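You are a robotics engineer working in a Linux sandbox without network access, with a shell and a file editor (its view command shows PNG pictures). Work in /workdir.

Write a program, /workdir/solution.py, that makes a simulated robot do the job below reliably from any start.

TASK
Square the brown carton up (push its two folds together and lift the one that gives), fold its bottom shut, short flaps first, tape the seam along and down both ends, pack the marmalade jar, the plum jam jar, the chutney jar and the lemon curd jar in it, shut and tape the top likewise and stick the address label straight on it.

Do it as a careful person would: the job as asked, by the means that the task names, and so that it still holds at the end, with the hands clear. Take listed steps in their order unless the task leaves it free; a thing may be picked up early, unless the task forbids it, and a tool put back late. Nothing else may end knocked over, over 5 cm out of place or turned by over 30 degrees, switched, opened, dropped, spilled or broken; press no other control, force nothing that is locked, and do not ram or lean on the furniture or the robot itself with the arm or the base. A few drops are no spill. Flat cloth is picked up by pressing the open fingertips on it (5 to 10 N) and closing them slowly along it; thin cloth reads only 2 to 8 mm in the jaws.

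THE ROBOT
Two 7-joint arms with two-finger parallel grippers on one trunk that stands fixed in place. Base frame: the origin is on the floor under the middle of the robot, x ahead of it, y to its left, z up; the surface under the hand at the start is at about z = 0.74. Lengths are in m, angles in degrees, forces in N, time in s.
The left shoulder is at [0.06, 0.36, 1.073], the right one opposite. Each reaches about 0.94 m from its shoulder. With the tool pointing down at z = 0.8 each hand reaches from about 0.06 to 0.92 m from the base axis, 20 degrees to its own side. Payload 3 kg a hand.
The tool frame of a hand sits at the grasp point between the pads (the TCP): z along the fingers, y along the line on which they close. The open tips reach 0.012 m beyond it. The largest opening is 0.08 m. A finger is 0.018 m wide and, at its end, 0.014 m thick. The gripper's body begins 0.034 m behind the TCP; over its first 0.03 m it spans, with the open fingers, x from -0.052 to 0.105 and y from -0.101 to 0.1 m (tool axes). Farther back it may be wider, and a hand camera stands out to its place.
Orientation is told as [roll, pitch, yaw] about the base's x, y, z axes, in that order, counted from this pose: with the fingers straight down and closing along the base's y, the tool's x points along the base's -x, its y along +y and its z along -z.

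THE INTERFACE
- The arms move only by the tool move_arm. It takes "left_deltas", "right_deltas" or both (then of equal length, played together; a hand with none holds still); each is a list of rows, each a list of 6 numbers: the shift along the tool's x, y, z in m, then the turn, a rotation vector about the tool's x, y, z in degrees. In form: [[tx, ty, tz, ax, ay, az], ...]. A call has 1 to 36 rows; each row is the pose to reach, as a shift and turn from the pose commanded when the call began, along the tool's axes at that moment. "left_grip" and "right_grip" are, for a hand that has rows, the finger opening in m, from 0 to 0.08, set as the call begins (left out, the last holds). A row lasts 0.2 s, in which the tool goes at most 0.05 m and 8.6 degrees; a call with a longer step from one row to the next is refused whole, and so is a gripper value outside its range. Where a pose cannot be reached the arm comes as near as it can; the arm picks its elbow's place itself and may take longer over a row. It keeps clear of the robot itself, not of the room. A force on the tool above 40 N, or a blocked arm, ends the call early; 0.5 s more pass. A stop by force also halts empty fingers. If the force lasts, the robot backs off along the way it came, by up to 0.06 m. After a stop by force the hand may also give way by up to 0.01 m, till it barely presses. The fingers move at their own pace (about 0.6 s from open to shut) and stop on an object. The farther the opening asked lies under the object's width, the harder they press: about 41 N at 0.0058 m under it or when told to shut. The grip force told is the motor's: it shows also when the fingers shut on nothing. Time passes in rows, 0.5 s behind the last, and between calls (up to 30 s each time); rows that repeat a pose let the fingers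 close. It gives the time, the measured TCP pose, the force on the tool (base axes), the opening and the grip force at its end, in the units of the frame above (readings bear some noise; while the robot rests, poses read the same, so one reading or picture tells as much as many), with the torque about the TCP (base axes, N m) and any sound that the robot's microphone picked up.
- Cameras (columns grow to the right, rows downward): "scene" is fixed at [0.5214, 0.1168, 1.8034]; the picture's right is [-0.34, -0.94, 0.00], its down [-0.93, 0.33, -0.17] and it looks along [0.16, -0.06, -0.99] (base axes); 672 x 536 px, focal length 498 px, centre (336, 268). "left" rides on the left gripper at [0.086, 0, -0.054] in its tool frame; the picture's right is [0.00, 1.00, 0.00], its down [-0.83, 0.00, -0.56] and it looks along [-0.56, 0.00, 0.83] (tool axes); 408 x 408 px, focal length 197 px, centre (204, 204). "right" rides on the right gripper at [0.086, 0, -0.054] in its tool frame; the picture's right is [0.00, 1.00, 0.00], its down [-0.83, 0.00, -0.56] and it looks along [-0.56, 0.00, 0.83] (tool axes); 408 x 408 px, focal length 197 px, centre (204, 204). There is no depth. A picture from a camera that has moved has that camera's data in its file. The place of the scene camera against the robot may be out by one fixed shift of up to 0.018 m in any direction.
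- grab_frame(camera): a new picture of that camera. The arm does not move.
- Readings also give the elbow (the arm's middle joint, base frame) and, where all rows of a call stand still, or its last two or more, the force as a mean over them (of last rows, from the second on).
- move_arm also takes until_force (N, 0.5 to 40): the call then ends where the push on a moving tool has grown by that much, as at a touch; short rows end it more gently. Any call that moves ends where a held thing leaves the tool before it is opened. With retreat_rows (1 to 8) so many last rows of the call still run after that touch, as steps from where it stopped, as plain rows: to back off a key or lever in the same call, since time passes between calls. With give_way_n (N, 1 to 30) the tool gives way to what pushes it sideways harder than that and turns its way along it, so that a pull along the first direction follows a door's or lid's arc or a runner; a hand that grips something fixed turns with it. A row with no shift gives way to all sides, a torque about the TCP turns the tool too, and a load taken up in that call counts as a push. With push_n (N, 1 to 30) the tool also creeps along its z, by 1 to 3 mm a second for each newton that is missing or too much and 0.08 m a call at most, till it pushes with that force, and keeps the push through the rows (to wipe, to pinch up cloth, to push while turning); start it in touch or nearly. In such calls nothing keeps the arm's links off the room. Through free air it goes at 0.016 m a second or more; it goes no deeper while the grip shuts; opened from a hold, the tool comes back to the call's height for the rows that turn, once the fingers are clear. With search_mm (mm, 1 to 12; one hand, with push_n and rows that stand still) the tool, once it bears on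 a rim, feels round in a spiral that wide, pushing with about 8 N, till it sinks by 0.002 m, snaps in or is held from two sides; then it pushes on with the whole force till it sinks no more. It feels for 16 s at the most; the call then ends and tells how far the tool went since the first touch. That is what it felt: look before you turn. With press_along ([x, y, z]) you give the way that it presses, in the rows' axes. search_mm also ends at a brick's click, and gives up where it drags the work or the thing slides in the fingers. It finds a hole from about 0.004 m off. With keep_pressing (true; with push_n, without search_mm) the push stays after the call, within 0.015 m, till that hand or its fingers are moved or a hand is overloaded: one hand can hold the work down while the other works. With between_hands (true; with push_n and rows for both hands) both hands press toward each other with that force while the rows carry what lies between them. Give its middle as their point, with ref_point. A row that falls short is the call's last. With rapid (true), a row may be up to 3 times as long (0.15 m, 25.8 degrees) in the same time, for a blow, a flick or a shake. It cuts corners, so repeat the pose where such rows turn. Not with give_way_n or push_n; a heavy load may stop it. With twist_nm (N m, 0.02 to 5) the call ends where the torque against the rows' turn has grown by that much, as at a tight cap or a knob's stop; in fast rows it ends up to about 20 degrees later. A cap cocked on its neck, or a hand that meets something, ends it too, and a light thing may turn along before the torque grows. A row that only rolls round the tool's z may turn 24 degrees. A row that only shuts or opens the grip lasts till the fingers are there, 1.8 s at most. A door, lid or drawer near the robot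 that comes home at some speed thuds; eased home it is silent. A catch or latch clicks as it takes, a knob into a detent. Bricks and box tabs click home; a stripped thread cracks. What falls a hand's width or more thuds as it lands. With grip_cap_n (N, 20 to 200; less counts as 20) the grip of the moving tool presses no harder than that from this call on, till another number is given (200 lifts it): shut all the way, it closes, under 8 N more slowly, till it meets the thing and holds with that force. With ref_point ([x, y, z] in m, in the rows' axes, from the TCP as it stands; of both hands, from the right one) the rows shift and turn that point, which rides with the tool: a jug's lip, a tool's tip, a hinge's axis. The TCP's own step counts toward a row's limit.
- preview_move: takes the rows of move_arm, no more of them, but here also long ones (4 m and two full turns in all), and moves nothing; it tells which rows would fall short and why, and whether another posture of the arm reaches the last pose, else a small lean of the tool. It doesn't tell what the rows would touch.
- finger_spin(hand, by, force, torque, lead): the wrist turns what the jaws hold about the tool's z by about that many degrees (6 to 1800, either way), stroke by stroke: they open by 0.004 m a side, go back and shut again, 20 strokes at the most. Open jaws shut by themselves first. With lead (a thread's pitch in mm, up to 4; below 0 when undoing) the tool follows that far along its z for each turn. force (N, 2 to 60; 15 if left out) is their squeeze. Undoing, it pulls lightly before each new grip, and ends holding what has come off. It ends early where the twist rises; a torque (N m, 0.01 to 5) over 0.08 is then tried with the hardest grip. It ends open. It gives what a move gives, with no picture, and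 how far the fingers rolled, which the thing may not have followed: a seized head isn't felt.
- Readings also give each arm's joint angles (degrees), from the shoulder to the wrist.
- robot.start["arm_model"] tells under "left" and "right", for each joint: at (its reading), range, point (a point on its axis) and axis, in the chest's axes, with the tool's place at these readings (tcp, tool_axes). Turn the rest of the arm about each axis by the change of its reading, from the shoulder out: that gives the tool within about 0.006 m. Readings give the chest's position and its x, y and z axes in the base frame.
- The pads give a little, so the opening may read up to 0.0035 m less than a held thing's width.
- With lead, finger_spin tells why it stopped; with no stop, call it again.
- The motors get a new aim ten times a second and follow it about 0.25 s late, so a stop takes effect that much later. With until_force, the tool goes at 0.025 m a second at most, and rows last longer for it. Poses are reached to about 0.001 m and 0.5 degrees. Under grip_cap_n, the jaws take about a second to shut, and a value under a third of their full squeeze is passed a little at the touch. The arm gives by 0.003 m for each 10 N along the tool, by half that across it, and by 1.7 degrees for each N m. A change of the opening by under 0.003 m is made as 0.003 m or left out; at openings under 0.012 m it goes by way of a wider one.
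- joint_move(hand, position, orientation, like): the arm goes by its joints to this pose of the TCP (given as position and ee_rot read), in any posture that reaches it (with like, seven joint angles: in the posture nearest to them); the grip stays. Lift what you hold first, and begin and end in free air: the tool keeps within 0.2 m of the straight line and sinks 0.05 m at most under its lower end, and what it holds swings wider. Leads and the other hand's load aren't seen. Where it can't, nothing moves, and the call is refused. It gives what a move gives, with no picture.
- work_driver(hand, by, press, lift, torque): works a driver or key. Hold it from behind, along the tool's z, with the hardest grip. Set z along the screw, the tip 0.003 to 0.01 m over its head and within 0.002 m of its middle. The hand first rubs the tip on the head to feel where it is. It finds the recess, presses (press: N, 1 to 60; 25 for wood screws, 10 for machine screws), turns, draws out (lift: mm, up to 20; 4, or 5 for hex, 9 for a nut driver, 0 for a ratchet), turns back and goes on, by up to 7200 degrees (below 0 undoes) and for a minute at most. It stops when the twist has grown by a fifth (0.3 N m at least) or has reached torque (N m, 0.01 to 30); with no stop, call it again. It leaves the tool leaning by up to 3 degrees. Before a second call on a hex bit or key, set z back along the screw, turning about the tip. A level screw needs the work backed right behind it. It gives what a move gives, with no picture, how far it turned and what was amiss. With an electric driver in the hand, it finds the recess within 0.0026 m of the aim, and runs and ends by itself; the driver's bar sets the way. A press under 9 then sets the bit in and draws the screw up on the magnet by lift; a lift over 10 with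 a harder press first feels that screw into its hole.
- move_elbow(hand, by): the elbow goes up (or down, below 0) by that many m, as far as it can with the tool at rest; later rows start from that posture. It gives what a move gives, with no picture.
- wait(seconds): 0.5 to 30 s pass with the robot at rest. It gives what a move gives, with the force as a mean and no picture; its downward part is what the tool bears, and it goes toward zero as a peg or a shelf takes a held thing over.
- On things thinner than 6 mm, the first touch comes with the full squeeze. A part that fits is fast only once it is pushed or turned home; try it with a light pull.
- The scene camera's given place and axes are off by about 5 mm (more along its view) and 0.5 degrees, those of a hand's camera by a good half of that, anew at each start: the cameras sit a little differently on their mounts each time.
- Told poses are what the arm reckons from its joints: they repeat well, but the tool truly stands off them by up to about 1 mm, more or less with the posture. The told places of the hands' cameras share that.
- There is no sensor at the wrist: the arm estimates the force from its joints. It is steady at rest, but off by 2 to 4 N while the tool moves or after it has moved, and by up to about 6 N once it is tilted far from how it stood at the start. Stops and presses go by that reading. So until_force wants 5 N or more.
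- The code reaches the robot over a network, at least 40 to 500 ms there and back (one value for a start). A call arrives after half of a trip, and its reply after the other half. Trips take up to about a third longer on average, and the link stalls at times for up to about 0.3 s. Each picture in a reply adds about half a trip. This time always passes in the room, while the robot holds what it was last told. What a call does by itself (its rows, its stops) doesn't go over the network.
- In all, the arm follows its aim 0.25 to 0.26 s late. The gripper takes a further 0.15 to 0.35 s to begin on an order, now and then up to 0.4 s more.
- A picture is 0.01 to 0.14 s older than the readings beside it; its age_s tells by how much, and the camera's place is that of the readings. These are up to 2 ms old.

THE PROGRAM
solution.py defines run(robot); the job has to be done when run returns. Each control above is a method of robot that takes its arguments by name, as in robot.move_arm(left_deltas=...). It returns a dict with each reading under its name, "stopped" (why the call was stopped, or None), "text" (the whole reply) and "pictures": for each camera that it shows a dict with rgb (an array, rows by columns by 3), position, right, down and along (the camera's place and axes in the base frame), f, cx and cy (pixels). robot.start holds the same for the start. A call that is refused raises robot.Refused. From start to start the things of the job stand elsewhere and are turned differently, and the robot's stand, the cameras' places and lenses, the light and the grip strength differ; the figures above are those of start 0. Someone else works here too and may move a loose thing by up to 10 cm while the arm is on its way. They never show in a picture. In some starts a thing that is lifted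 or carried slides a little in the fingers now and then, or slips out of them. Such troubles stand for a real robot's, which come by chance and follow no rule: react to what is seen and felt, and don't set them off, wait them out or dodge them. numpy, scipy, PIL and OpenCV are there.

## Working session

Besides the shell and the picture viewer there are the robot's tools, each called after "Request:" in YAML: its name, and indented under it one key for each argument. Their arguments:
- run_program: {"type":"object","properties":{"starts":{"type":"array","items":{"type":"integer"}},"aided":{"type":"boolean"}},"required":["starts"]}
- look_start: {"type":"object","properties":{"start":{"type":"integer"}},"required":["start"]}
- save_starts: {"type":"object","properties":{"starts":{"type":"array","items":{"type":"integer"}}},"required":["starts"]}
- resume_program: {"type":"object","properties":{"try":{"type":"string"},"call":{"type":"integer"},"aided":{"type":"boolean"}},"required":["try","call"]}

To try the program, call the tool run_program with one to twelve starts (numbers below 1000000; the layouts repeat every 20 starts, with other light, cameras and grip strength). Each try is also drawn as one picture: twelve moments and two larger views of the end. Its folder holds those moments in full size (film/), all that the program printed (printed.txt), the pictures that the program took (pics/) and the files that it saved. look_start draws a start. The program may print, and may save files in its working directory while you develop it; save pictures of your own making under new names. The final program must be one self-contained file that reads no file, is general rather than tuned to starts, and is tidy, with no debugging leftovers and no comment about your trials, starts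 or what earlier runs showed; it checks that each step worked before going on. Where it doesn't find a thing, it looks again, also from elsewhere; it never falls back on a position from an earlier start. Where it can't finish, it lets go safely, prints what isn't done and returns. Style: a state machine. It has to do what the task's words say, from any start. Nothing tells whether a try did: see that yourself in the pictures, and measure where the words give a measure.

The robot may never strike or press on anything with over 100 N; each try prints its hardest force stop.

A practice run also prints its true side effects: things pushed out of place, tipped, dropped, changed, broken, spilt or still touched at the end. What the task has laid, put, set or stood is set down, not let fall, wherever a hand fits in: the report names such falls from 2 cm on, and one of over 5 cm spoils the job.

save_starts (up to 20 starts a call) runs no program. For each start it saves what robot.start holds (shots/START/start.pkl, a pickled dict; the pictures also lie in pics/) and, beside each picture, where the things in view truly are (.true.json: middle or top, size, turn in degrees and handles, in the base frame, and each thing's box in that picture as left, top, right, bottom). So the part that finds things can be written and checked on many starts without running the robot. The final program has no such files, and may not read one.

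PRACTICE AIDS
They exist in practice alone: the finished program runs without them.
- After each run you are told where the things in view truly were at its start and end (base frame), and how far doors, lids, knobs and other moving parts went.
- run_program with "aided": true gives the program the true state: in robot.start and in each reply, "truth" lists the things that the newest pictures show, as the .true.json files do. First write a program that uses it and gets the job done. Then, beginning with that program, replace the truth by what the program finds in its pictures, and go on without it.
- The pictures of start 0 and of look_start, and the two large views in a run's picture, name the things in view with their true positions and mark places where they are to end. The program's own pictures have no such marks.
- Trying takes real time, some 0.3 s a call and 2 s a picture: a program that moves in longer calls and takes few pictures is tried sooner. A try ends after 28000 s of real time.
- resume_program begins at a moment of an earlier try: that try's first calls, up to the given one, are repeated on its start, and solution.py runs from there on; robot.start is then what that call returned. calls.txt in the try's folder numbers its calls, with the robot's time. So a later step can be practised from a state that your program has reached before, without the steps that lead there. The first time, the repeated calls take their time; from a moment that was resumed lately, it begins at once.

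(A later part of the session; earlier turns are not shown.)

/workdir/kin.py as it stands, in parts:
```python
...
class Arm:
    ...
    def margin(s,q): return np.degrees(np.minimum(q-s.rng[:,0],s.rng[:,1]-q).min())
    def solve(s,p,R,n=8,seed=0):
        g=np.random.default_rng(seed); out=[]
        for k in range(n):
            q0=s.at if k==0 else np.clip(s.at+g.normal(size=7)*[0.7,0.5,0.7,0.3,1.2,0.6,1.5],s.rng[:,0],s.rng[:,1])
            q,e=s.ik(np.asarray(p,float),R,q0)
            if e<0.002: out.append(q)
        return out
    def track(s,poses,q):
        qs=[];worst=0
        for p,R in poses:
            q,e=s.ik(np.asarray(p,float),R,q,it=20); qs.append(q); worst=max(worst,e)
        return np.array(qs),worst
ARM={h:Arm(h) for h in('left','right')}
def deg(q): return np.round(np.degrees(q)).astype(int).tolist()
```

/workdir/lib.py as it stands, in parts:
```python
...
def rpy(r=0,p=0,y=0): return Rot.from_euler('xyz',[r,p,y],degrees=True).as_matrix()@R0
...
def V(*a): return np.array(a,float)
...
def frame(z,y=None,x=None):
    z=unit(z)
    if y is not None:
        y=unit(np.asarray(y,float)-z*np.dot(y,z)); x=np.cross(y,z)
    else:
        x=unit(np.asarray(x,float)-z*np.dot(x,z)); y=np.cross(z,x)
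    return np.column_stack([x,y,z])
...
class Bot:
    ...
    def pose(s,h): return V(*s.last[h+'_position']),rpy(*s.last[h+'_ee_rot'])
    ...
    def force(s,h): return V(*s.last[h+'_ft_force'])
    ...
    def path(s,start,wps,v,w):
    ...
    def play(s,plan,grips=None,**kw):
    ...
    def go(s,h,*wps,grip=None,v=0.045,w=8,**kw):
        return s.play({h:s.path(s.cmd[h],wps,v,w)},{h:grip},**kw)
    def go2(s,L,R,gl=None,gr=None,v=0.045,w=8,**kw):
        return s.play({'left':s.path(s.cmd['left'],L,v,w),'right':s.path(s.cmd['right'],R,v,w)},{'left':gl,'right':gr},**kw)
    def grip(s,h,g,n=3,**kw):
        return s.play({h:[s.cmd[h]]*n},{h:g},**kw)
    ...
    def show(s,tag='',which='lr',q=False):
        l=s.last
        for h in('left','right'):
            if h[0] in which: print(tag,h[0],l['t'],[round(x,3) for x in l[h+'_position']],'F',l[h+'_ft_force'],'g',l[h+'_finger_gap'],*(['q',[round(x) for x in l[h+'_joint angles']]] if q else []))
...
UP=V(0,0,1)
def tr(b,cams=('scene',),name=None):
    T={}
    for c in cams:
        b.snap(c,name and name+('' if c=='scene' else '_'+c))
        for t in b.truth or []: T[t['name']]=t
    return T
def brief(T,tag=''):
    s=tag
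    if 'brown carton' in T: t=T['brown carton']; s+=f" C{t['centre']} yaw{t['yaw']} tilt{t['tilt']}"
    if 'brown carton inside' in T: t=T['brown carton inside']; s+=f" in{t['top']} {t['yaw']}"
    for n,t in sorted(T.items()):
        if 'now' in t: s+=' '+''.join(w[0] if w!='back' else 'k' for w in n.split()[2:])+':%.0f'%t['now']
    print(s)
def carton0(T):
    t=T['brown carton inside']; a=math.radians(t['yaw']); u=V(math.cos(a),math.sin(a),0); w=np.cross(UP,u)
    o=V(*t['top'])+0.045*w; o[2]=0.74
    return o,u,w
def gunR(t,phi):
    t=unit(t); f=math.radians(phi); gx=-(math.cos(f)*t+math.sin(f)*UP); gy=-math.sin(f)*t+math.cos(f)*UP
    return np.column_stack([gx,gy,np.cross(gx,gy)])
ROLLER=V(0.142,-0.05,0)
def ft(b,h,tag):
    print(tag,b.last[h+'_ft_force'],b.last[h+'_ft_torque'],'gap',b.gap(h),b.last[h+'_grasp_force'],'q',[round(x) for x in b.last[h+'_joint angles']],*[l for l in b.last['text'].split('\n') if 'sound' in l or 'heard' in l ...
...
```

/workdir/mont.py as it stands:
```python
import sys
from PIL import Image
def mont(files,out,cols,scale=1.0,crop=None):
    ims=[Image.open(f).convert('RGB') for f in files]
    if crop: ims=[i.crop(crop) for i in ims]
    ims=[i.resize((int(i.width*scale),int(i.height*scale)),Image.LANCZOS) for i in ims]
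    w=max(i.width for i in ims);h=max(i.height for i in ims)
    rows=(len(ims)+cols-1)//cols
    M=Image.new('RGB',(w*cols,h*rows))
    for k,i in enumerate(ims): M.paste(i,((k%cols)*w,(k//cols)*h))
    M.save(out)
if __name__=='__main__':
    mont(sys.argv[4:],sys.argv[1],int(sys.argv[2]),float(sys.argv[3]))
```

View /workdir/v/a.png

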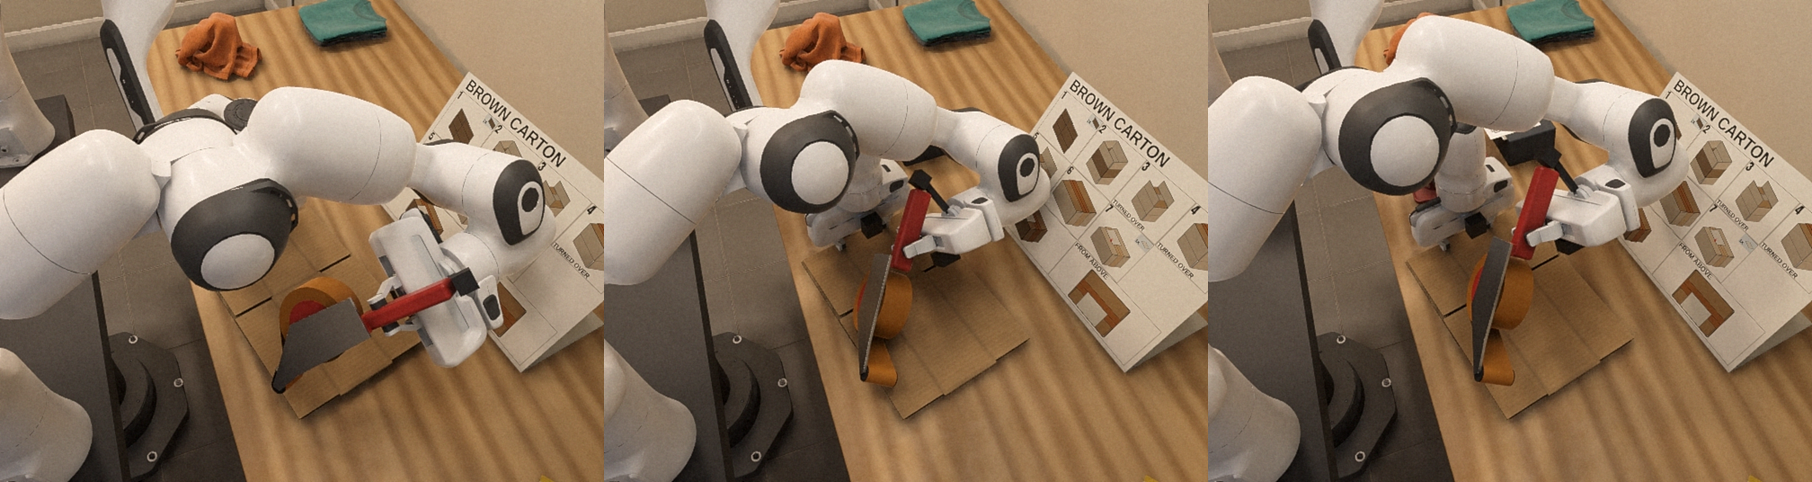

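```bash
cd /workdir; cat runs/007_start5/calls.txt | head -12 | tr '\n' ';'; cat > solution.py <<'E'
import sys,os,time
sys.path.insert(0,'/workdir')
from lib import *
def run(robot):
    b=Bot(robot)
    o,u,w=carton0({'brown carton inside':{'top':[0.454,-0.196,0.818],'yaw':-77}})
    GRIP=V(-0.055,-0.0165,0.0); Rg=Rot.from_euler('y',-31.3,degrees=True).as_matrix()@rpy()
    def tool(r,phi): Gm=gunR(u,phi); return r+Gm@(GRIP-ROLLER),Gm@Rg
    def chk(tag):
        p,R=b.pose('right'); Gm=R@Rg.T; ft(b,'right',tag); T=tr(b,('scene',),tag); t=T.get('red tape gun')
        if t: print('    err',np.round(Gm.T@(V(*t['centre'])-(p-Gm@GRIP)),3),t['tilt'],[n for n in T if 'tape' in n])
    r0=o+0.05*u+UP*(0.012+0.013)
    b.go('right',tool(r0+UP*0.1,60),tool(r0+UP*0.02,60)); chk('near')
    b.go('right',tool(r0-UP*0.02,60),v=0.004,until_force=5); ft(b,'right','touch')
    dz=b.pose('right')[0][2]-tool(r0,60)[0][2]; print('dz',dz); r0=r0+UP*(dz-0.004)
    b.go('right',tool(r0,60),v=0.004); chk('press')
    b.go('right',tool(r0+0.06*u,60),v=0.01); chk('d1');ft(b,'left','d1')
    b.go('right',tool(r0+0.11*u,60),v=0.01); ft(b,'right','d2')
    b.go('right',tool(r0+0.13*u+0.04*UP,60),v=0.01); chk('up')
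    b.go('right',tool(r0+0.18*u,60),v=0.01); ft(b,'right','dn')
    for f0,f1 in((66,103),(108,121),(124,133)):
        b.go('right',*[tool(r0+0.18*u,f) for f in range(f0,f1,4)],v=0.03); chk('tilt%d'%f1)
    b.go('right',tool(r0+0.21*u+0.08*UP,125),v=0.01); chk('off')
    RL=frame(z=-UP+0.5*u,x=-u)
    b.go('left',(b.cmd['left'][0]+0.08*UP,None),(o+0.1*UP-0.06*u,RL)); tr(b,('left',),'end')
E
```

```text
1 3.4 s move_arm;2 4.5 s move_arm;3 6.7 s move_arm;4 8.3 s move_arm;5 9.9 s wait;6 9.9 s grab_frame;7 11.8 s move_arm;8 14.9 s joint_move;9 16.2 s move_arm;10 16.3 s grab_frame;11 19.0 s move_arm;12 19.8 s move_arm;
```

Request:
resume_program:
  try: "007_start5"
  call: 8
  aided: true

```text
start 5: the program ran to its end; ended at 40 s after 21 calls; force stops 0; side effects: parcel gun is still touched; picture: runs/008_start5/film.png
truly, at the start (base frame, m): brown carton middle [0.498, -0.186, 0.742], turned -77.0 degrees; marmalade jar middle [0.458, 0.146, 0.771], turned -103.0 degrees; brown carton inside top [0.454, -0.196, 0.818], turned -77.0 degrees; plum jam jar middle [0.456, 0.064, 0.771], turned -94.0 degrees; chutney jar middle [0.54, 0.145, 0.771], turned -85.0 degrees; lemon curd jar middle [0.538, 0.063, 0.771], turned -76.0 degrees; address label middle [0.644, 0.118, 0.815], turned -87.0 degrees; brown carton back top flap middle [0.617, -0.312, 0.751], turned to 0.0 degrees (shut 90.0, open 0.0); carton leaflet middle [0.861, -0.288, 0.873], turned -82.0 degrees; brown carton right top flap middle [0.62, -0.343, 0.744], turned to -0.0 degrees (shut 90.0, open 0.0); brown carton back wall middle [0.531, -0.332, 0.751], turned to 178.0 degrees (shut 90.0, open 0.0); label feeder middle [0.67, 0.12, 0.777], turned -87.0 degrees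; brown carton front top flap middle [0.584, -0.166, 0.742], turned to 0.0 degrees (shut 90.0, open 0.0); brown carton right wall middle [0.538, -0.362, 0.744], turned to 2.0 degrees (shut 90.0, open 0.0); brown carton left top flap middle [0.574, -0.138, 0.748], turned to 0.0 degrees (shut 90.0, open 0.0); brown carton left wall middle [0.491, -0.156, 0.748], turned to 2.0 degrees (shut 90.0, open 0.0)
truly, at the end (base frame, m): brown carton middle [0.499, -0.186, 0.742], turned -78.0 degrees; marmalade jar middle [0.458, 0.146, 0.771], turned -103.0 degrees; brown carton inside top [0.455, -0.196, 0.818], turned -78.0 degrees; address label middle [0.644, 0.118, 0.815], turned -87.0 degrees; red tape gun middle [0.523, -0.32, 0.928], turned -85.0 degrees; brown carton left wall middle [0.492, -0.157, 0.748], turned to 2.0 degrees (shut 90.0, open 0.0); brown carton left bottom flap middle [0.409, -0.175, 0.748], turned to 0.0 degrees (shut 90.0, open 0.0); brown carton left top flap middle [0.575, -0.138, 0.748], turned to 0.0 degrees (shut 90.0, open 0.0); brown carton front bottom flap middle [0.412, -0.205, 0.742], turned to 0.0 degrees (shut 90.0, open 0.0); brown carton front top flap middle [0.586, -0.167, 0.742], turned to 0.1 degrees (shut 90.0, open 0.0); brown carton back wall middle [0.531, -0.333, 0.751], turned to 178.0 degrees (shut 90.0, open 0.0); brown carton back bottom flap middle [0.445, -0.352, 0.751], turned to 0.0 degrees (shut 90.0, open 0.0); brown carton back top flap middle [0.618, -0.313, 0.751], turned to 0.0 degrees (shut 90.0, open 0.0); brown carton right wall middle [0.538, -0.362, 0.744], turned to 2.0 degrees (shut 90.0, open 0.0); red tray middle [0.498, 0.105, 0.746], turned -91.0 degrees; brown carton right top flap middle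 [0.621, -0.344, 0.744], turned to -0.0 degrees (shut 90.0, open 0.0)
truly, parts that move: brown carton back top flap turns from 90 (shut) to 0 (open) degrees: 0 at the start, 0 to 0 on the way, 0 at the end; brown carton right top flap turns from 90 (shut) to 0 (open) degrees: -0 at the start, -0 to -0 on the way, -0 at the end; brown carton back wall turns from 90 (shut) to 0 (open) degrees: 178 at the start, 178 to 178 on the way, 178 at the end; brown carton front top flap turns from 90 (shut) to 0 (open) degrees: 0 at the start, 0 to 0.1 on the way, 0.1 at the end; brown carton right wall turns from 90 (shut) to 0 (open) degrees: 2 at the start, 2 to 2 on the way, 2 at the end; brown carton left top flap turns from 90 (shut) to 0 (open) degrees: 0 at the start, 0 to 0 on the way, 0 at the end; brown carton left wall turns from 90 (shut) to 0 (open) degrees: 2 at the start, 2 to 2 on the way, 2 at the end; brown carton left bottom flap turns from 90 (shut) to 0 (open) degrees: 0 at the start, 0 to 0 on the way, 0 at the end
near [-1.4, -1.5, -4.3] [-0.32, -0.25, 0.04] gap 0.0221 27.2 q [14, 35, -13, 89, 11, 120, -32]
    err [ 0.003  0.002 -0.006] 95 ['red tape gun']
STOP stopped in row 7 (right hand): the force on the tool changed by as much as was asked; the commanded pose now lies on the row's line, as far along as the tool got
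touch [-1.8, -1.1, -4.3] [-0.27, -0.54, 0.07] gap 0.0221 26.9 q [14, 36, -13, 90, 11, 118, -32]
dz 0.0008429954544656448
press [-3.6, -1.3, 4.9] [0.14, -0.16, 0.13] gap 0.0219 26.8 q [13, 37, -12, 90, 12, 119, -32]
    err [ 0.002  0.001 -0.006] 95 ['red tape gun']
d1 [-2.4, 0.1, 4.1] [0.47, -0.1, 0.02] gap 0.0221 26.6 q [9, 39, -14, 86, 8, 120, -38]
    err [ 0.002  0.001 -0.005] 94 ['red tape gun']
d1 [-0.1, 0.0, -0.1] [-0.09, -0.02, 0.03] gap 0.08 0.1 q [31, 42, 16, 109, -21, 32, -16]
d2 [-1.9, 0.2, 1.7] [0.3, -0.05, 0.04] gap 0.0221 26.8 q [6, 42, -15, 81, 5, 122, -42]
up [-2.1, -1.5, -4.8] [-0.32, -0.52, 0.15] gap 0.0221 27.4 q [5, 41, -15, 78, 2, 126, -43]
    err [ 0.002  0.001 -0.006] 94 ['red tape gun']
dn [-2.1, 0.3, 1.9] [-0.01, -0.11, 0.29] gap 0.0219 26.6 q [0, 48, -16, 72, 0, 125, -48]
tilt103 [-0.5, -0.7, 4.0] [-0.71, -0.51, 0.1] gap 0.0221 26.6 q [25, 35, -20, 93, -5, 111, -3]
    err [ 0.002  0.001 -0.006] 95 ['red tape gun']
tilt121 [-1.1, 0.1, 2.1] [-0.98, -0.03, 0.05] gap 0.0221 27.1 q [33, 39, -20, 94, -6, 110, 16]
    err [ 0.001  0.001 -0.006] 94 ['red tape gun']
  off right 0.0079 0.9
tilt133 [-4.2, 2.0, 24.0] [-0.85, -0.32, 0.2] gap 0.0221 27.1 q [32, 43, -15, 91, -9, 112, 29]
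    err [ 0.001  0.001 -0.005] 94 ['red tape gun']
off [-1.1, 0.3, -5.5] [-0.24, -0.05, 0.15] gap 0.0221 26.8 q [28, 33, -16, 93, -13, 117, 18]
    err [ 0.001  0.001 -0.005] 94 ['red tape gun']
```

```bash
cd /workdir; d=$(ls -d runs/* | tail -1); echo $d; python3 -c "
from mont import *
import glob
d='$d/'
mont([d+n+'.png' for n in 'press d1 up tilt133 off'.split()],'v/1.png',5,1.1,(180,200,520,500))
mont(['v/1.png',d+'end_left.png'],'v/a.png',1,1)"
```

```text
runs/008_start5
```

View /workdir/v/a.png

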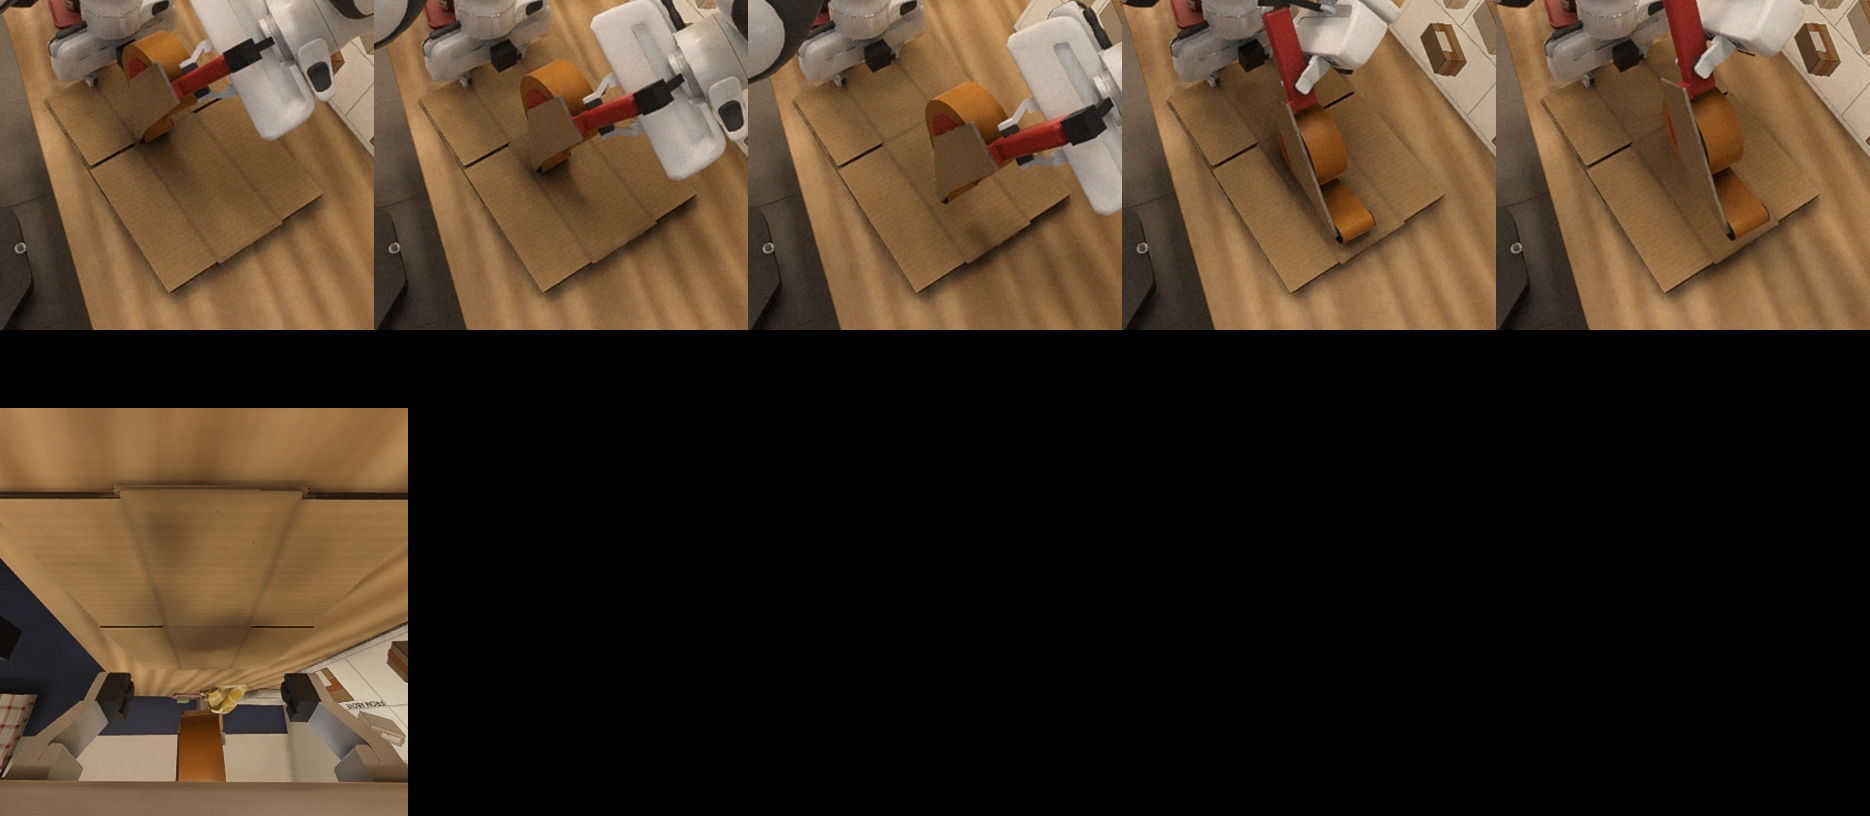

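```bash
cd /workdir
python3 - <<'E'
from kin import *
for c,yaw in (([0.43,-0.2],-90),([0.43,-0.2],-110),([0.43,-0.2],-130),([0.5,-0.2],-90),([0.5,-0.2],-110),([0.66,-0.12],-90),([0.66,-0.12],-70)):
  u=V(math.cos(math.radians(yaw)),math.sin(math.radians(yaw)),0); w=np.cross(UP,u)
  for h in ('left','right'):
    a=ARM[h]
    for sg in (1,-1):
      poses=[(V(*c,0.85+0.16*k)-w*(0.105-0.15*k),frame(z=w*math.sin(t)-UP*math.cos(t),x=sg*u)) for k,t in [(k,math.radians(60*(1-k))) for k in np.linspace(0,1,6)]][::-1]
      best=(-1,None)
      for q in a.solve(*poses[0],n=3):
          qs,e=a.track(poses,q); m=min(a.margin(x) for x in qs)
          if e<0.003 and m>best[0]: best=(round(m),deg(qs[0]),deg(qs[-1]))
      print(c,yaw,h,sg,best)
E
```

```text
[0.43, -0.2] -90 left 1 (-1, None)
[0.43, -0.2] -90 left -1 (60, [24, 35, 38, 85, -22, 67, -24], [66, 34, 12, 114, -88, 63, 52])
[0.43, -0.2] -90 right 1 (-1, None)
[0.43, -0.2] -90 right -1 (8, [-62, -58, 73, 138, 57, 77, 69], [-16, -79, 134, 163, 149, 8, 70])
[0.43, -0.2] -110 left 1 (21, [-78, -69, 94, 78, 69, 91, 95], [-39, -78, 122, 123, 89, -3, 98])
[0.43, -0.2] -110 left -1 (47, [36, 34, 25, 82, -15, 67, -48], [70, 26, 1, 127, -111, 46, 60])
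[0.43, -0.2] -110 right 1 (8, [17, -14, 2, 144, 1, 50, -51], [-6, 6, 63, 165, -96, 63, 75])
[0.43, -0.2] -110 right -1 (-1, None)
[0.43, -0.2] -130 left 1 (7, [-78, -67, 97, 76, 66, 89, 77], [-32, -87, 111, 128, 157, 22, 25])
[0.43, -0.2] -130 left -1 (18, [36, 36, 26, 80, -16, 68, -66], [39, 23, 22, 134, -146, 42, 66])
[0.43, -0.2] -130 right 1 (16, [41, -18, -23, 146, -9, 51, -25], [46, 12, 15, 151, -72, 67, 72])
[0.43, -0.2] -130 right -1 (-1, None)
[0.5, -0.2] -90 left 1 (-1, None)
[0.5, -0.2] -90 left -1 (58, [35, 41, 21, 70, -14, 72, -34], [75, 36, -6, 110, -85, 51, 49])
[0.5, -0.2] -90 right 1 (7, [14, -2, 4, 131, 0, 51, -72], [4, 1, 32, 167, -139, 51, 81])
[0.5, -0.2] -90 right -1 (8, [-23, -3, 41, 131, 2, 51, 107], [-29, -88, 126, 158, 156, 18, 53])
[0.5, -0.2] -110 left 1 (21, [86, 64, -73, 62, 60, 88, 98], [128, 77, -58, 110, 121, -5, 58])
[0.5, -0.2] -110 left -1 (48, [37, 44, 21, 66, -15, 74, -53], [71, 29, -9, 121, -116, 38, 61])
[0.5, -0.2] -110 right 1 (16, [63, -5, -46, 132, -4, 51, -50], [59, 7, -12, 158, -104, 54, 74])
[0.5, -0.2] -110 right -1 (19, [-76, -54, 81, 128, 56, 75, 88], [-53, -65, 129, 144, 127, -14, 73])
[0.66, -0.12] -90 left 1 (-1, None)
[0.66, -0.12] -90 left -1 (-1, None)
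[0.66, -0.12] -90 right 1 (27, [11, 28, 11, 89, -6, 64, -66], [31, 20, 0, 136, -137, 41, 71])
[0.66, -0.12] -90 right -1 (12, [71, 58, -77, 85, 56, 82, 82], [117, 87, -67, 129, 151, 16, 36])
[0.66, -0.12] -70 left 1 (-1, None)
[0.66, -0.12] -70 left -1 (23, [34, 63, 5, 29, -5, 89, -33], [75, 49, -24, 92, -61, 48, 36])
[0.66, -0.12] -70 right 1 (-1, None)
[0.66, -0.12] -70 right -1 (-1, None)
```

```bash
cd /workdir; cat > solution.py <<'E'
import sys,os,time
sys.path.insert(0,'/workdir')
from lib import *
def sind(a): return math.sin(math.radians(a))
def cosd(a): return math.cos(math.radians(a))
def run(robot):
    b=Bot(robot)
    T={t['name']:t for t in robot.start['truth']}
    o,u,w=carton0(T)
    def RL(t): return frame(z=-UP*cosd(t)+u*sind(t),x=-u)
    RR=frame(z=-UP+0.08*u,x=-u)
    A=o-0.105*u; B=o+0.105*u
    hl=A-0.016*u+UP*0.0135; hr=B+(0.15+0.014)*u+UP*0.0135
    b.go2([(hl+UP*0.15,RL(0)),(hl+UP*.02,RL(0))],[(hr+UP*0.15,RR),(hr+UP*.02,RR)],0,0)
    b.go2([(hl,RL(0))],[(hr,RR)],v=0.01)
    hl=hl+0.004*u
    b.go('left',(hl,None),v=0.004)
    b.go('right',(hr-0.02*u,RR),v=0.004,until_force=6)
    p=b.pose('right')[0]; r=(p-B)@u; z0=p[2]-0.74
    def arc(a):
        k=np.interp(a,[0,20,35],[0.004,0.008,0.003]); dz=np.interp(a,[20,40],[0,0.008])
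        return B+u*(r-k-0.15+0.15*cosd(a))+UP*(z0-dz+0.15*sind(a))
    b.go('right',*[(arc(a),RR) for a in (0,2,4,7,10,14,18,22,26,30,35)],v=0.01); b.show(35); brief(tr(b),'35')
    corner=hl+0.009*u-0.012*UP
    def left(t,s):
        R=RL(t); return corner+s*u+UP*0.018*sind(t)-R@V(-0.009,0,0.012),R
    L=[left(0,s) for s in np.linspace(0,0.09,7)]; Rr=[(arc(35)+s*u,RR) for s in np.linspace(0,0.09,7)]
    for k in np.linspace(0,1,10):
        L.append(left(25*min(1,1.5*k),0.09)); Rr.append((arc(35+42*k)+0.09*u,RR))
    b.play({'left':L,'right':Rr}); b.show(77); brief(tr(b,name='a77'),'77')
    b.go('right',*[(arc(a)+0.09*u,RR) for a in np.linspace(72,30,7)],(arc(30)+0.1*u+UP*0.15,RR),([0.5,-0.5,1.1],rpy()))
    b.go('left',(b.cmd['left'][0]-0.03*u+0.02*UP,None),(b.cmd['left'][0]-0.05*u+0.2*UP,None))
    T=tr(b,name='rest'); brief(T,'rest')
    o,u,w=carton0({'brown carton inside':{'top':V(*T['brown carton']['centre'])-0.045*w,'yaw':T['brown carton']['yaw']}})
    th=180-T['brown carton back wall']['now']; h=0.15*sind(th)+0.002
    c=o+u*0.15*cosd(th)
    def RP(t): return frame(z=w*sind(t)-UP*cosd(t),x=-u)
    P=c-0.099*w+UP*(h+0.012)
    b.go('left',(P-0.07*w+0.1*UP,RP(30)),(P-0.07*w+0.01*UP,RP(60)),grip=0.08); b.show('pre','l',1)
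    b.go('left',(P,RP(60)),v=0.02); b.grip('left',0,5); ft(b,'left','pinch'); brief(tr(b,name='pinch'),'pinch')
    def tip(a):
        lw,lz=-0.226,h+0.003
        return c+w*(0.127-0.17*a/90+lw*cosd(a)+lz*sind(a))+UP*(-lw*sind(a)+lz*cosd(a)+0.008*(1-a/90)),RP(60*(1-a/90))
    for a0,a1 in((0,30),(30,60),(60,90)):
        b.go('left',*[tip(a) for a in np.linspace(a0,a1,7)[1:]]); ft(b,'left',a1); brief(tr(b,name='t%d'%a1),'t%d'%a1)
    b.grip('left',0.04,4); b.go('left',(b.cmd['left'][0]+0.15*UP,None)); T=tr(b,('scene','left'),'stand'); brief(T,'stand')
    for n,t in T.items():
        if 'flap' in n: print(n,t['pivot'],t['axis'])
E
```

```text
(no output)
```

Request:
run_program:
  starts: [5]
  aided: true

```text
start 5: the program crashed; ended at 20 s after 11 calls; force stops 1, the hardest at 49 N; side effects: none; picture: runs/009_start5/film.png
truly, at the start (base frame, m): brown carton middle [0.498, -0.186, 0.742], turned -77.0 degrees; marmalade jar middle [0.458, 0.146, 0.771], turned -103.0 degrees; brown carton inside top [0.454, -0.196, 0.818], turned -77.0 degrees; plum jam jar middle [0.456, 0.064, 0.771], turned -94.0 degrees; chutney jar middle [0.54, 0.145, 0.771], turned -85.0 degrees; lemon curd jar middle [0.538, 0.063, 0.771], turned -76.0 degrees; address label middle [0.644, 0.118, 0.815], turned -87.0 degrees; brown carton back top flap middle [0.617, -0.312, 0.751], turned to 0.0 degrees (shut 90.0, open 0.0); carton leaflet middle [0.861, -0.288, 0.873], turned -82.0 degrees; brown carton right top flap middle [0.62, -0.343, 0.744], turned to -0.0 degrees (shut 90.0, open 0.0); brown carton back wall middle [0.531, -0.332, 0.751], turned to 178.0 degrees (shut 90.0, open 0.0); label feeder middle [0.67, 0.12, 0.777], turned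 -87.0 degrees; brown carton front top flap middle [0.584, -0.166, 0.742], turned to 0.0 degrees (shut 90.0, open 0.0); brown carton right wall middle [0.538, -0.362, 0.744], turned to 2.0 degrees (shut 90.0, open 0.0); brown carton left top flap middle [0.574, -0.138, 0.748], turned to 0.0 degrees (shut 90.0, open 0.0); brown carton left wall middle [0.491, -0.156, 0.748], turned to 2.0 degrees (shut 90.0, open 0.0)
truly, at the end (base frame, m): brown carton middle [0.516, -0.259, 0.758], turned -77.0 degrees; marmalade jar middle [0.458, 0.146, 0.771], turned -103.0 degrees; brown carton inside top [0.469, -0.257, 0.834], turned -77.0 degrees; plum jam jar middle [0.456, 0.064, 0.771], turned -94.0 degrees; chutney jar middle [0.54, 0.145, 0.771], turned -85.0 degrees; lemon curd jar middle [0.538, 0.063, 0.771], turned -76.0 degrees; address label middle [0.644, 0.118, 0.815], turned -87.0 degrees; brown carton left wall middle [0.509, -0.229, 0.76], turned to 2.0 degrees (shut 90.0, open 0.0); brown carton left bottom flap middle [0.426, -0.247, 0.76], turned to 0.0 degrees (shut 90.0, open 0.0); brown carton left top flap middle [0.592, -0.21, 0.76], turned to 0.0 degrees (shut 90.0, open 0.0); brown carton front bottom flap middle [0.429, -0.278, 0.758], turned to -0.1 degrees (shut 90.0, open 0.0); brown carton front top flap middle [0.602, -0.24, 0.758], turned to -0.0 degrees (shut 90.0, open 0.0); red tray middle [0.498, 0.105, 0.746], turned -91.0 degrees; brown carton right bottom flap middle [0.471, -0.451, 0.789], turned to -0.2 degrees (shut 90.0, open 0.0); brown carton back bottom flap middle [0.461, -0.421, 0.791], turned to 0.2 degrees (shut 90.0, open 0.0); brown carton right wall middle [0.554, -0.432, 0.789], turned to 2.0 degrees (shut 90.0, open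 0.0)
truly, parts that move: brown carton back top flap turns from 90 (shut) to 0 (open) degrees: 0 at the start, 0 to 0.1 on the way, 0.1 at the end; brown carton right top flap turns from 90 (shut) to 0 (open) degrees: -0 at the start, -0.2 to -0 on the way, -0.2 at the end; brown carton back wall turns from 90 (shut) to 0 (open) degrees: 178 at the start, 178 to 178 on the way, 178 at the end; brown carton front top flap turns from 90 (shut) to 0 (open) degrees: 0 at the start, 0 to 0 on the way, -0 at the end; brown carton right wall turns from 90 (shut) to 0 (open) degrees: 2 at the start, 2 to 2 on the way, 2 at the end; brown carton left top flap turns from 90 (shut) to 0 (open) degrees: 0 at the start, 0 to 0 on the way, 0 at the end; brown carton left wall turns from 90 (shut) to 0 (open) degrees: 2 at the start, 2 to 2 on the way, 2 at the end; brown carton left bottom flap turns from 90 (shut) to 0 (open) degrees: 0 at the start, 0 to 0 on the way, 0 at the end
STOP stopped in row 5 (right hand): the force on the tool changed by as much as was asked; the commanded pose now lies on the row's line, as far along as the tool got
  off right 0.0114 1.0
35 l 10.0 [0.471, -0.061, 0.752] F [-7.2, 23.2, 5.0] g 0.0
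35 r 10.0 [0.552, -0.42, 0.837] F [5.2, -26.7, 5.5] g 0.0
35 C[0.494, -0.171, 0.765] yaw-77.0 tilt13 kbf:0 ktf:0 kw:178 fbf:0 ftf:0 lbf:0 ltf:0 lw:2 rbf:-0
STOP stopped in row 11 (right hand): the force on the tool passed its limit at 49 N (the readings are from after the stop); the commanded pose is now the measured one
77 l 12.9 [0.491, -0.145, 0.753] F [-0.4, 0.3, -0.9] g 0.0
77 r 12.9 [0.57, -0.499, 0.856] F [-0.7, -0.1, 1.0] g 0.0
77 C[0.516, -0.259, 0.758] yaw-77.0 tilt9 in[0.469, -0.257, 0.834] -77.0 kw:178 ftf:-0 lbf:0 ltf:0 lw:2 rbf:-0 rtf:-0 rw:2
rest C[0.516, -0.259, 0.758] yaw-77.0 tilt9 in[0.469, -0.257, 0.834] -77.0 kbf:0 fbf:-0 ftf:-0 lbf:0 ltf:0 lw:2 rbf:-0 rw:2
Traceback (most recent call last):
  File "solution.py", line 35, in run
    th=180-T['brown carton back wall']['now']; h=0.15*sind(th)+0.002
           ~^^^^^^^^^^^^^^^^^^^^^^^^^^
KeyError: 'brown carton back wall'
```

```bash
cd /workdir; d=$(ls -d runs/* | tail -1);  python3 mont.py v/a.png 4 0.7 $d/{a77,rest,pinch,t30,t60,t90,stand,stand_left}.png
```

```text
Traceback (most recent call last):
  File "/workdir/mont.py", line 13, in <module>
    mont(sys.argv[4:],sys.argv[1],int(sys.argv[2]),float(sys.argv[3]))
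    ~~~~^^^^^^^^^^^^^^^^^^^^^^^^^^^^^^^^^^^^^^^^^^^^^^^^^^^^^^^^^^^^^^
  File "/workdir/mont.py", line 4, in mont
    ims=[Image.open(f).convert('RGB') for f in files]
         ~~~~~~~~~~^^^
    fp = builtins.open(filename, "rb")
FileNotFoundError: [Errno 2] No such file or directory: 'runs/009_start5/pinch.png'
```

View /workdir/v/a.png

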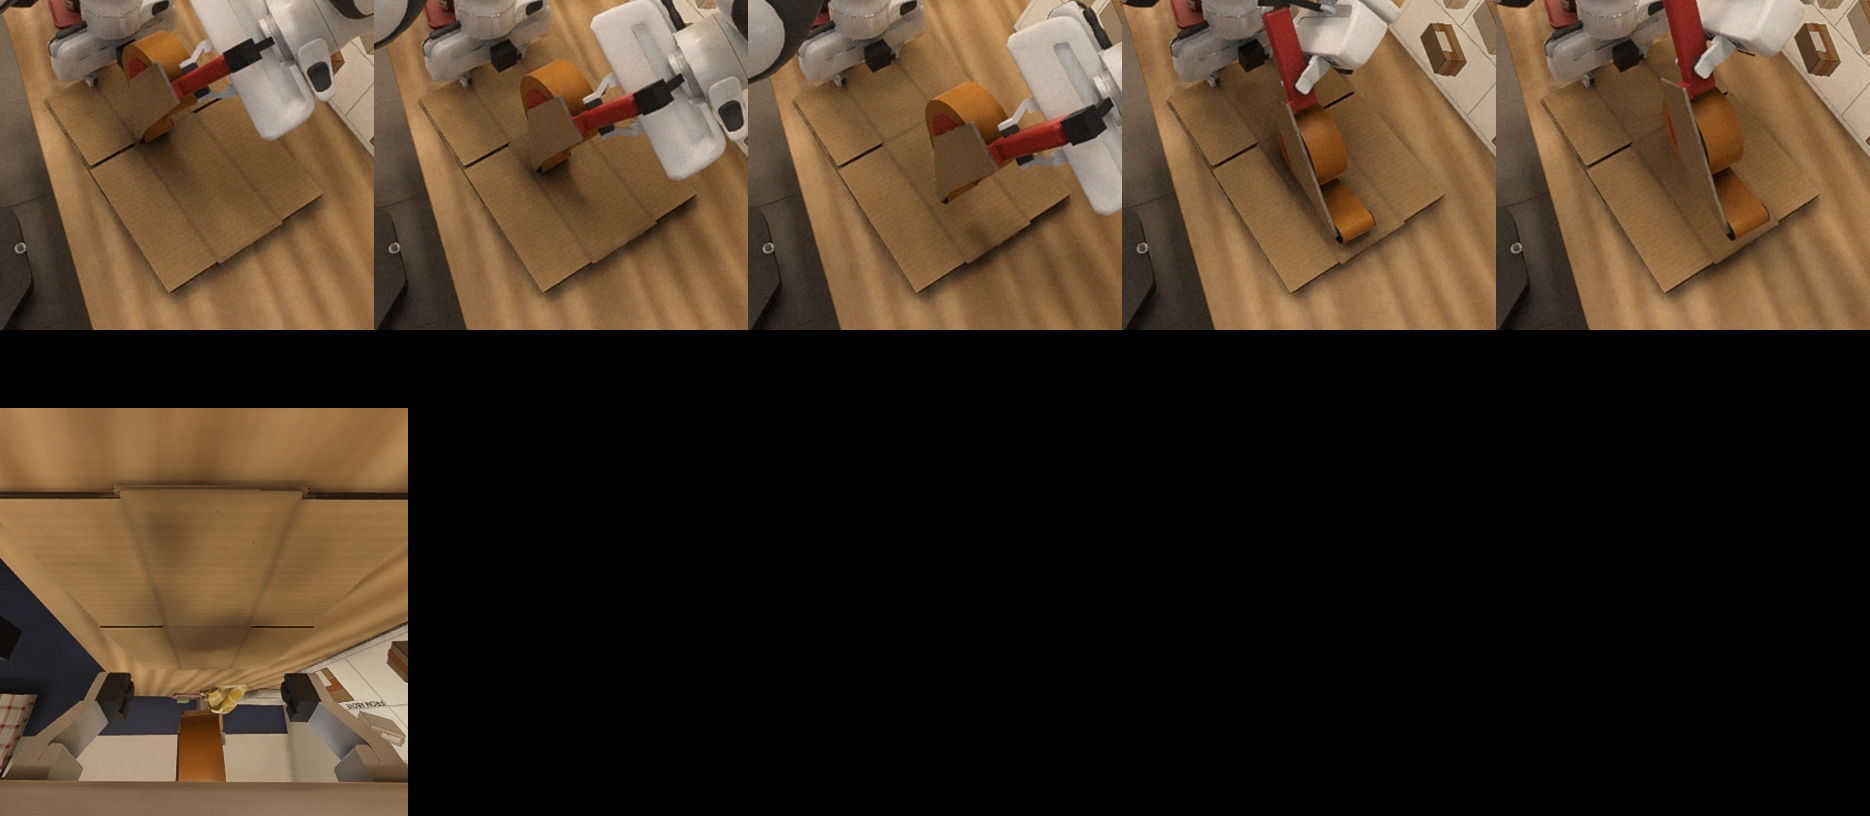

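```bash
cd /workdir; cp solution.py exp_pinch.py; cat >> lib.py <<'E'
def sind(a): return math.sin(math.radians(a))
def cosd(a): return math.cos(math.radians(a))
def wall(T):
    for n,s in(('left wall',0),('right wall',0),('back wall',1)):
        if 'brown carton '+n in T: v=T['brown carton '+n]['now']; return 180-v if s else v
E
cat > solution.py <<'E'
import sys,os,time
sys.path.insert(0,'/workdir')
from lib import *
def run(robot):
    b=Bot(robot)
    T={t['name']:t for t in robot.start['truth']}
    o,u,w=carton0(T)
    def RL(t): return frame(z=-UP*cosd(t)+u*sind(t),x=-u)
    RR=RL(15)
    A=o-0.105*u; B=o+0.105*u
    hl=A-0.016*u+UP*0.0135; hr=B+(0.15+0.012)*u+UP*0.0152
    b.go2([(hl+UP*0.15,RL(0)),(hl+UP*.02,RL(0))],[(hr+UP*0.15,RR),(hr+UP*.02,RR)],0,0)
    b.go2([(hl,RL(0))],[(hr,RR)],v=0.01)
    hl=hl+0.004*u
    b.go('left',(hl,None),v=0.004)
    b.go('right',(hr-0.02*u,RR),v=0.004,until_force=6)
    p=b.pose('right')[0]; print((p-B)@u,p[2])
    def st(tag):
        T=tr(b); print(tag,'F',round(b.force('left')@u,1),round(b.force('right')@u,1),b.force('right')[2],'wall',wall(T),'tilt',T.get('brown carton',{}).get('tilt'))
    for k,z in((.004,0),(.004,.006),(.006,.012),(.008,.012),(.010,.012),(.013,.012),(.016,.012),(.016,.024),(.016,.04)):
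        b.go('right',(p-k*u+z*UP,RR),v=0.004); st((k,z))
E
```

```text
(no output)
```

Request:
run_program:
  starts: [5]
  aided: true

```text
start 5: the program ran to its end; ended at 16 s after 22 calls; force stops 0; side effects: parcel is still touched; parcel back is still touched; parcel left is still touched; picture: runs/010_start5/film.png
truly, at the start (base frame, m): brown carton middle [0.498, -0.186, 0.742], turned -77.0 degrees; marmalade jar middle [0.458, 0.146, 0.771], turned -103.0 degrees; brown carton inside top [0.454, -0.196, 0.818], turned -77.0 degrees; plum jam jar middle [0.456, 0.064, 0.771], turned -94.0 degrees; chutney jar middle [0.54, 0.145, 0.771], turned -85.0 degrees; lemon curd jar middle [0.538, 0.063, 0.771], turned -76.0 degrees; address label middle [0.644, 0.118, 0.815], turned -87.0 degrees; brown carton back top flap middle [0.617, -0.312, 0.751], turned to 0.0 degrees (shut 90.0, open 0.0); carton leaflet middle [0.861, -0.288, 0.873], turned -82.0 degrees; brown carton right top flap middle [0.62, -0.343, 0.744], turned to -0.0 degrees (shut 90.0, open 0.0); brown carton back wall middle [0.531, -0.332, 0.751], turned to 178.0 degrees (shut 90.0, open 0.0); label feeder middle [0.67, 0.12, 0.777], turned -87.0 degrees; brown carton front top flap middle [0.584, -0.166, 0.742], turned to 0.0 degrees (shut 90.0, open 0.0); brown carton right wall middle [0.538, -0.362, 0.744], turned to 2.0 degrees (shut 90.0, open 0.0); brown carton left top flap middle [0.574, -0.138, 0.748], turned to 0.0 degrees (shut 90.0, open 0.0); brown carton left wall middle [0.491, -0.156, 0.748], turned to 2.0 degrees (shut 90.0, open 0.0)
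truly, at the end (base frame, m): brown carton middle [0.495, -0.175, 0.753], turned -77.0 degrees; marmalade jar middle [0.458, 0.146, 0.771], turned -103.0 degrees; plum jam jar middle [0.456, 0.064, 0.771], turned -94.0 degrees; chutney jar middle [0.54, 0.145, 0.771], turned -85.0 degrees; lemon curd jar middle [0.538, 0.063, 0.771], turned -76.0 degrees; address label middle [0.644, 0.118, 0.815], turned -87.0 degrees; brown carton left wall middle [0.488, -0.145, 0.757], turned to 2.0 degrees (shut 90.0, open 0.0); brown carton right wall middle [0.534, -0.35, 0.776], turned to 2.0 degrees (shut 90.0, open 0.0); red tape gun middle [0.54, -0.528, 0.769], turned 3.0 degrees; brown carton back wall middle [0.527, -0.32, 0.779], turned to 178.0 degrees (shut 90.0, open 0.0); brown carton left top flap middle [0.571, -0.127, 0.757], turned to 0.0 degrees (shut 90.0, open 0.0); brown carton left bottom flap middle [0.405, -0.164, 0.757], turned to 0.0 degrees (shut 90.0, open 0.0); brown carton right bottom flap middle [0.451, -0.368, 0.776], turned to -0.0 degrees (shut 90.0, open 0.0); brown carton back top flap middle [0.614, -0.3, 0.779], turned to 0.0 degrees (shut 90.0, open 0.0); brown carton front top flap middle [0.581, -0.156, 0.753], turned to 0.0 degrees (shut 90.0, open 0.0); brown carton front bottom flap middle [0.408, -0.195, 0.753], turned to 0.0 degrees (shut 90.0, open 0.0)
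truly, parts that move: brown carton back top flap turns from 90 (shut) to 0 (open) degrees: 0 at the start, 0 to 0 on the way, 0 at the end; brown carton right top flap turns from 90 (shut) to 0 (open) degrees: -0 at the start, -0 to -0 on the way, -0 at the end; brown carton back wall turns from 90 (shut) to 0 (open) degrees: 178 at the start, 178 to 178 on the way, 178 at the end; brown carton front top flap turns from 90 (shut) to 0 (open) degrees: 0 at the start, 0 to 0 on the way, 0 at the end; brown carton right wall turns from 90 (shut) to 0 (open) degrees: 2 at the start, 2 to 2 on the way, 2 at the end; brown carton left top flap turns from 90 (shut) to 0 (open) degrees: 0 at the start, 0 to 0 on the way, 0 at the end; brown carton left wall turns from 90 (shut) to 0 (open) degrees: 2 at the start, 2 to 2 on the way, 2 at the end; brown carton left bottom flap turns from 90 (shut) to 0 (open) degrees: 0 at the start, 0 to 0 on the way, 0 at the end
STOP stopped in row 4 (right hand): the force on the tool changed by as much as was asked; the commanded pose now lies on the row's line, as far along as the tool got
0.15401983571984335 0.7553
(0.004, 0) F -5.0 5.8 0.6 wall 2.0 tilt 0
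(0.004, 0.006) F -4.8 4.1 0.0 wall 2.0 tilt 1
(0.006, 0.012) F -5.9 6.4 0.0 wall 2.0 tilt 2
(0.008, 0.012) F -8.4 9.1 -0.2 wall 2.0 tilt 2
  off right 0.0049 0.5
(0.01, 0.012) F -11.2 11.6 0.1 wall 2.0 tilt 2
  off right 0.0065 0.6
(0.013, 0.012) F -14.5 15.1 0.2 wall 2.0 tilt 2
  off right 0.0081 0.6
(0.016, 0.012) F -17.5 18.8 0.8 wall 2.0 tilt 2
  off right 0.0072 0.6
(0.016, 0.024) F -17.3 15.3 0.6 wall 2.0 tilt 4
  off right 0.0063 0.6
(0.016, 0.04) F -14.9 13.3 0.6 wall 2.0 tilt 6
```

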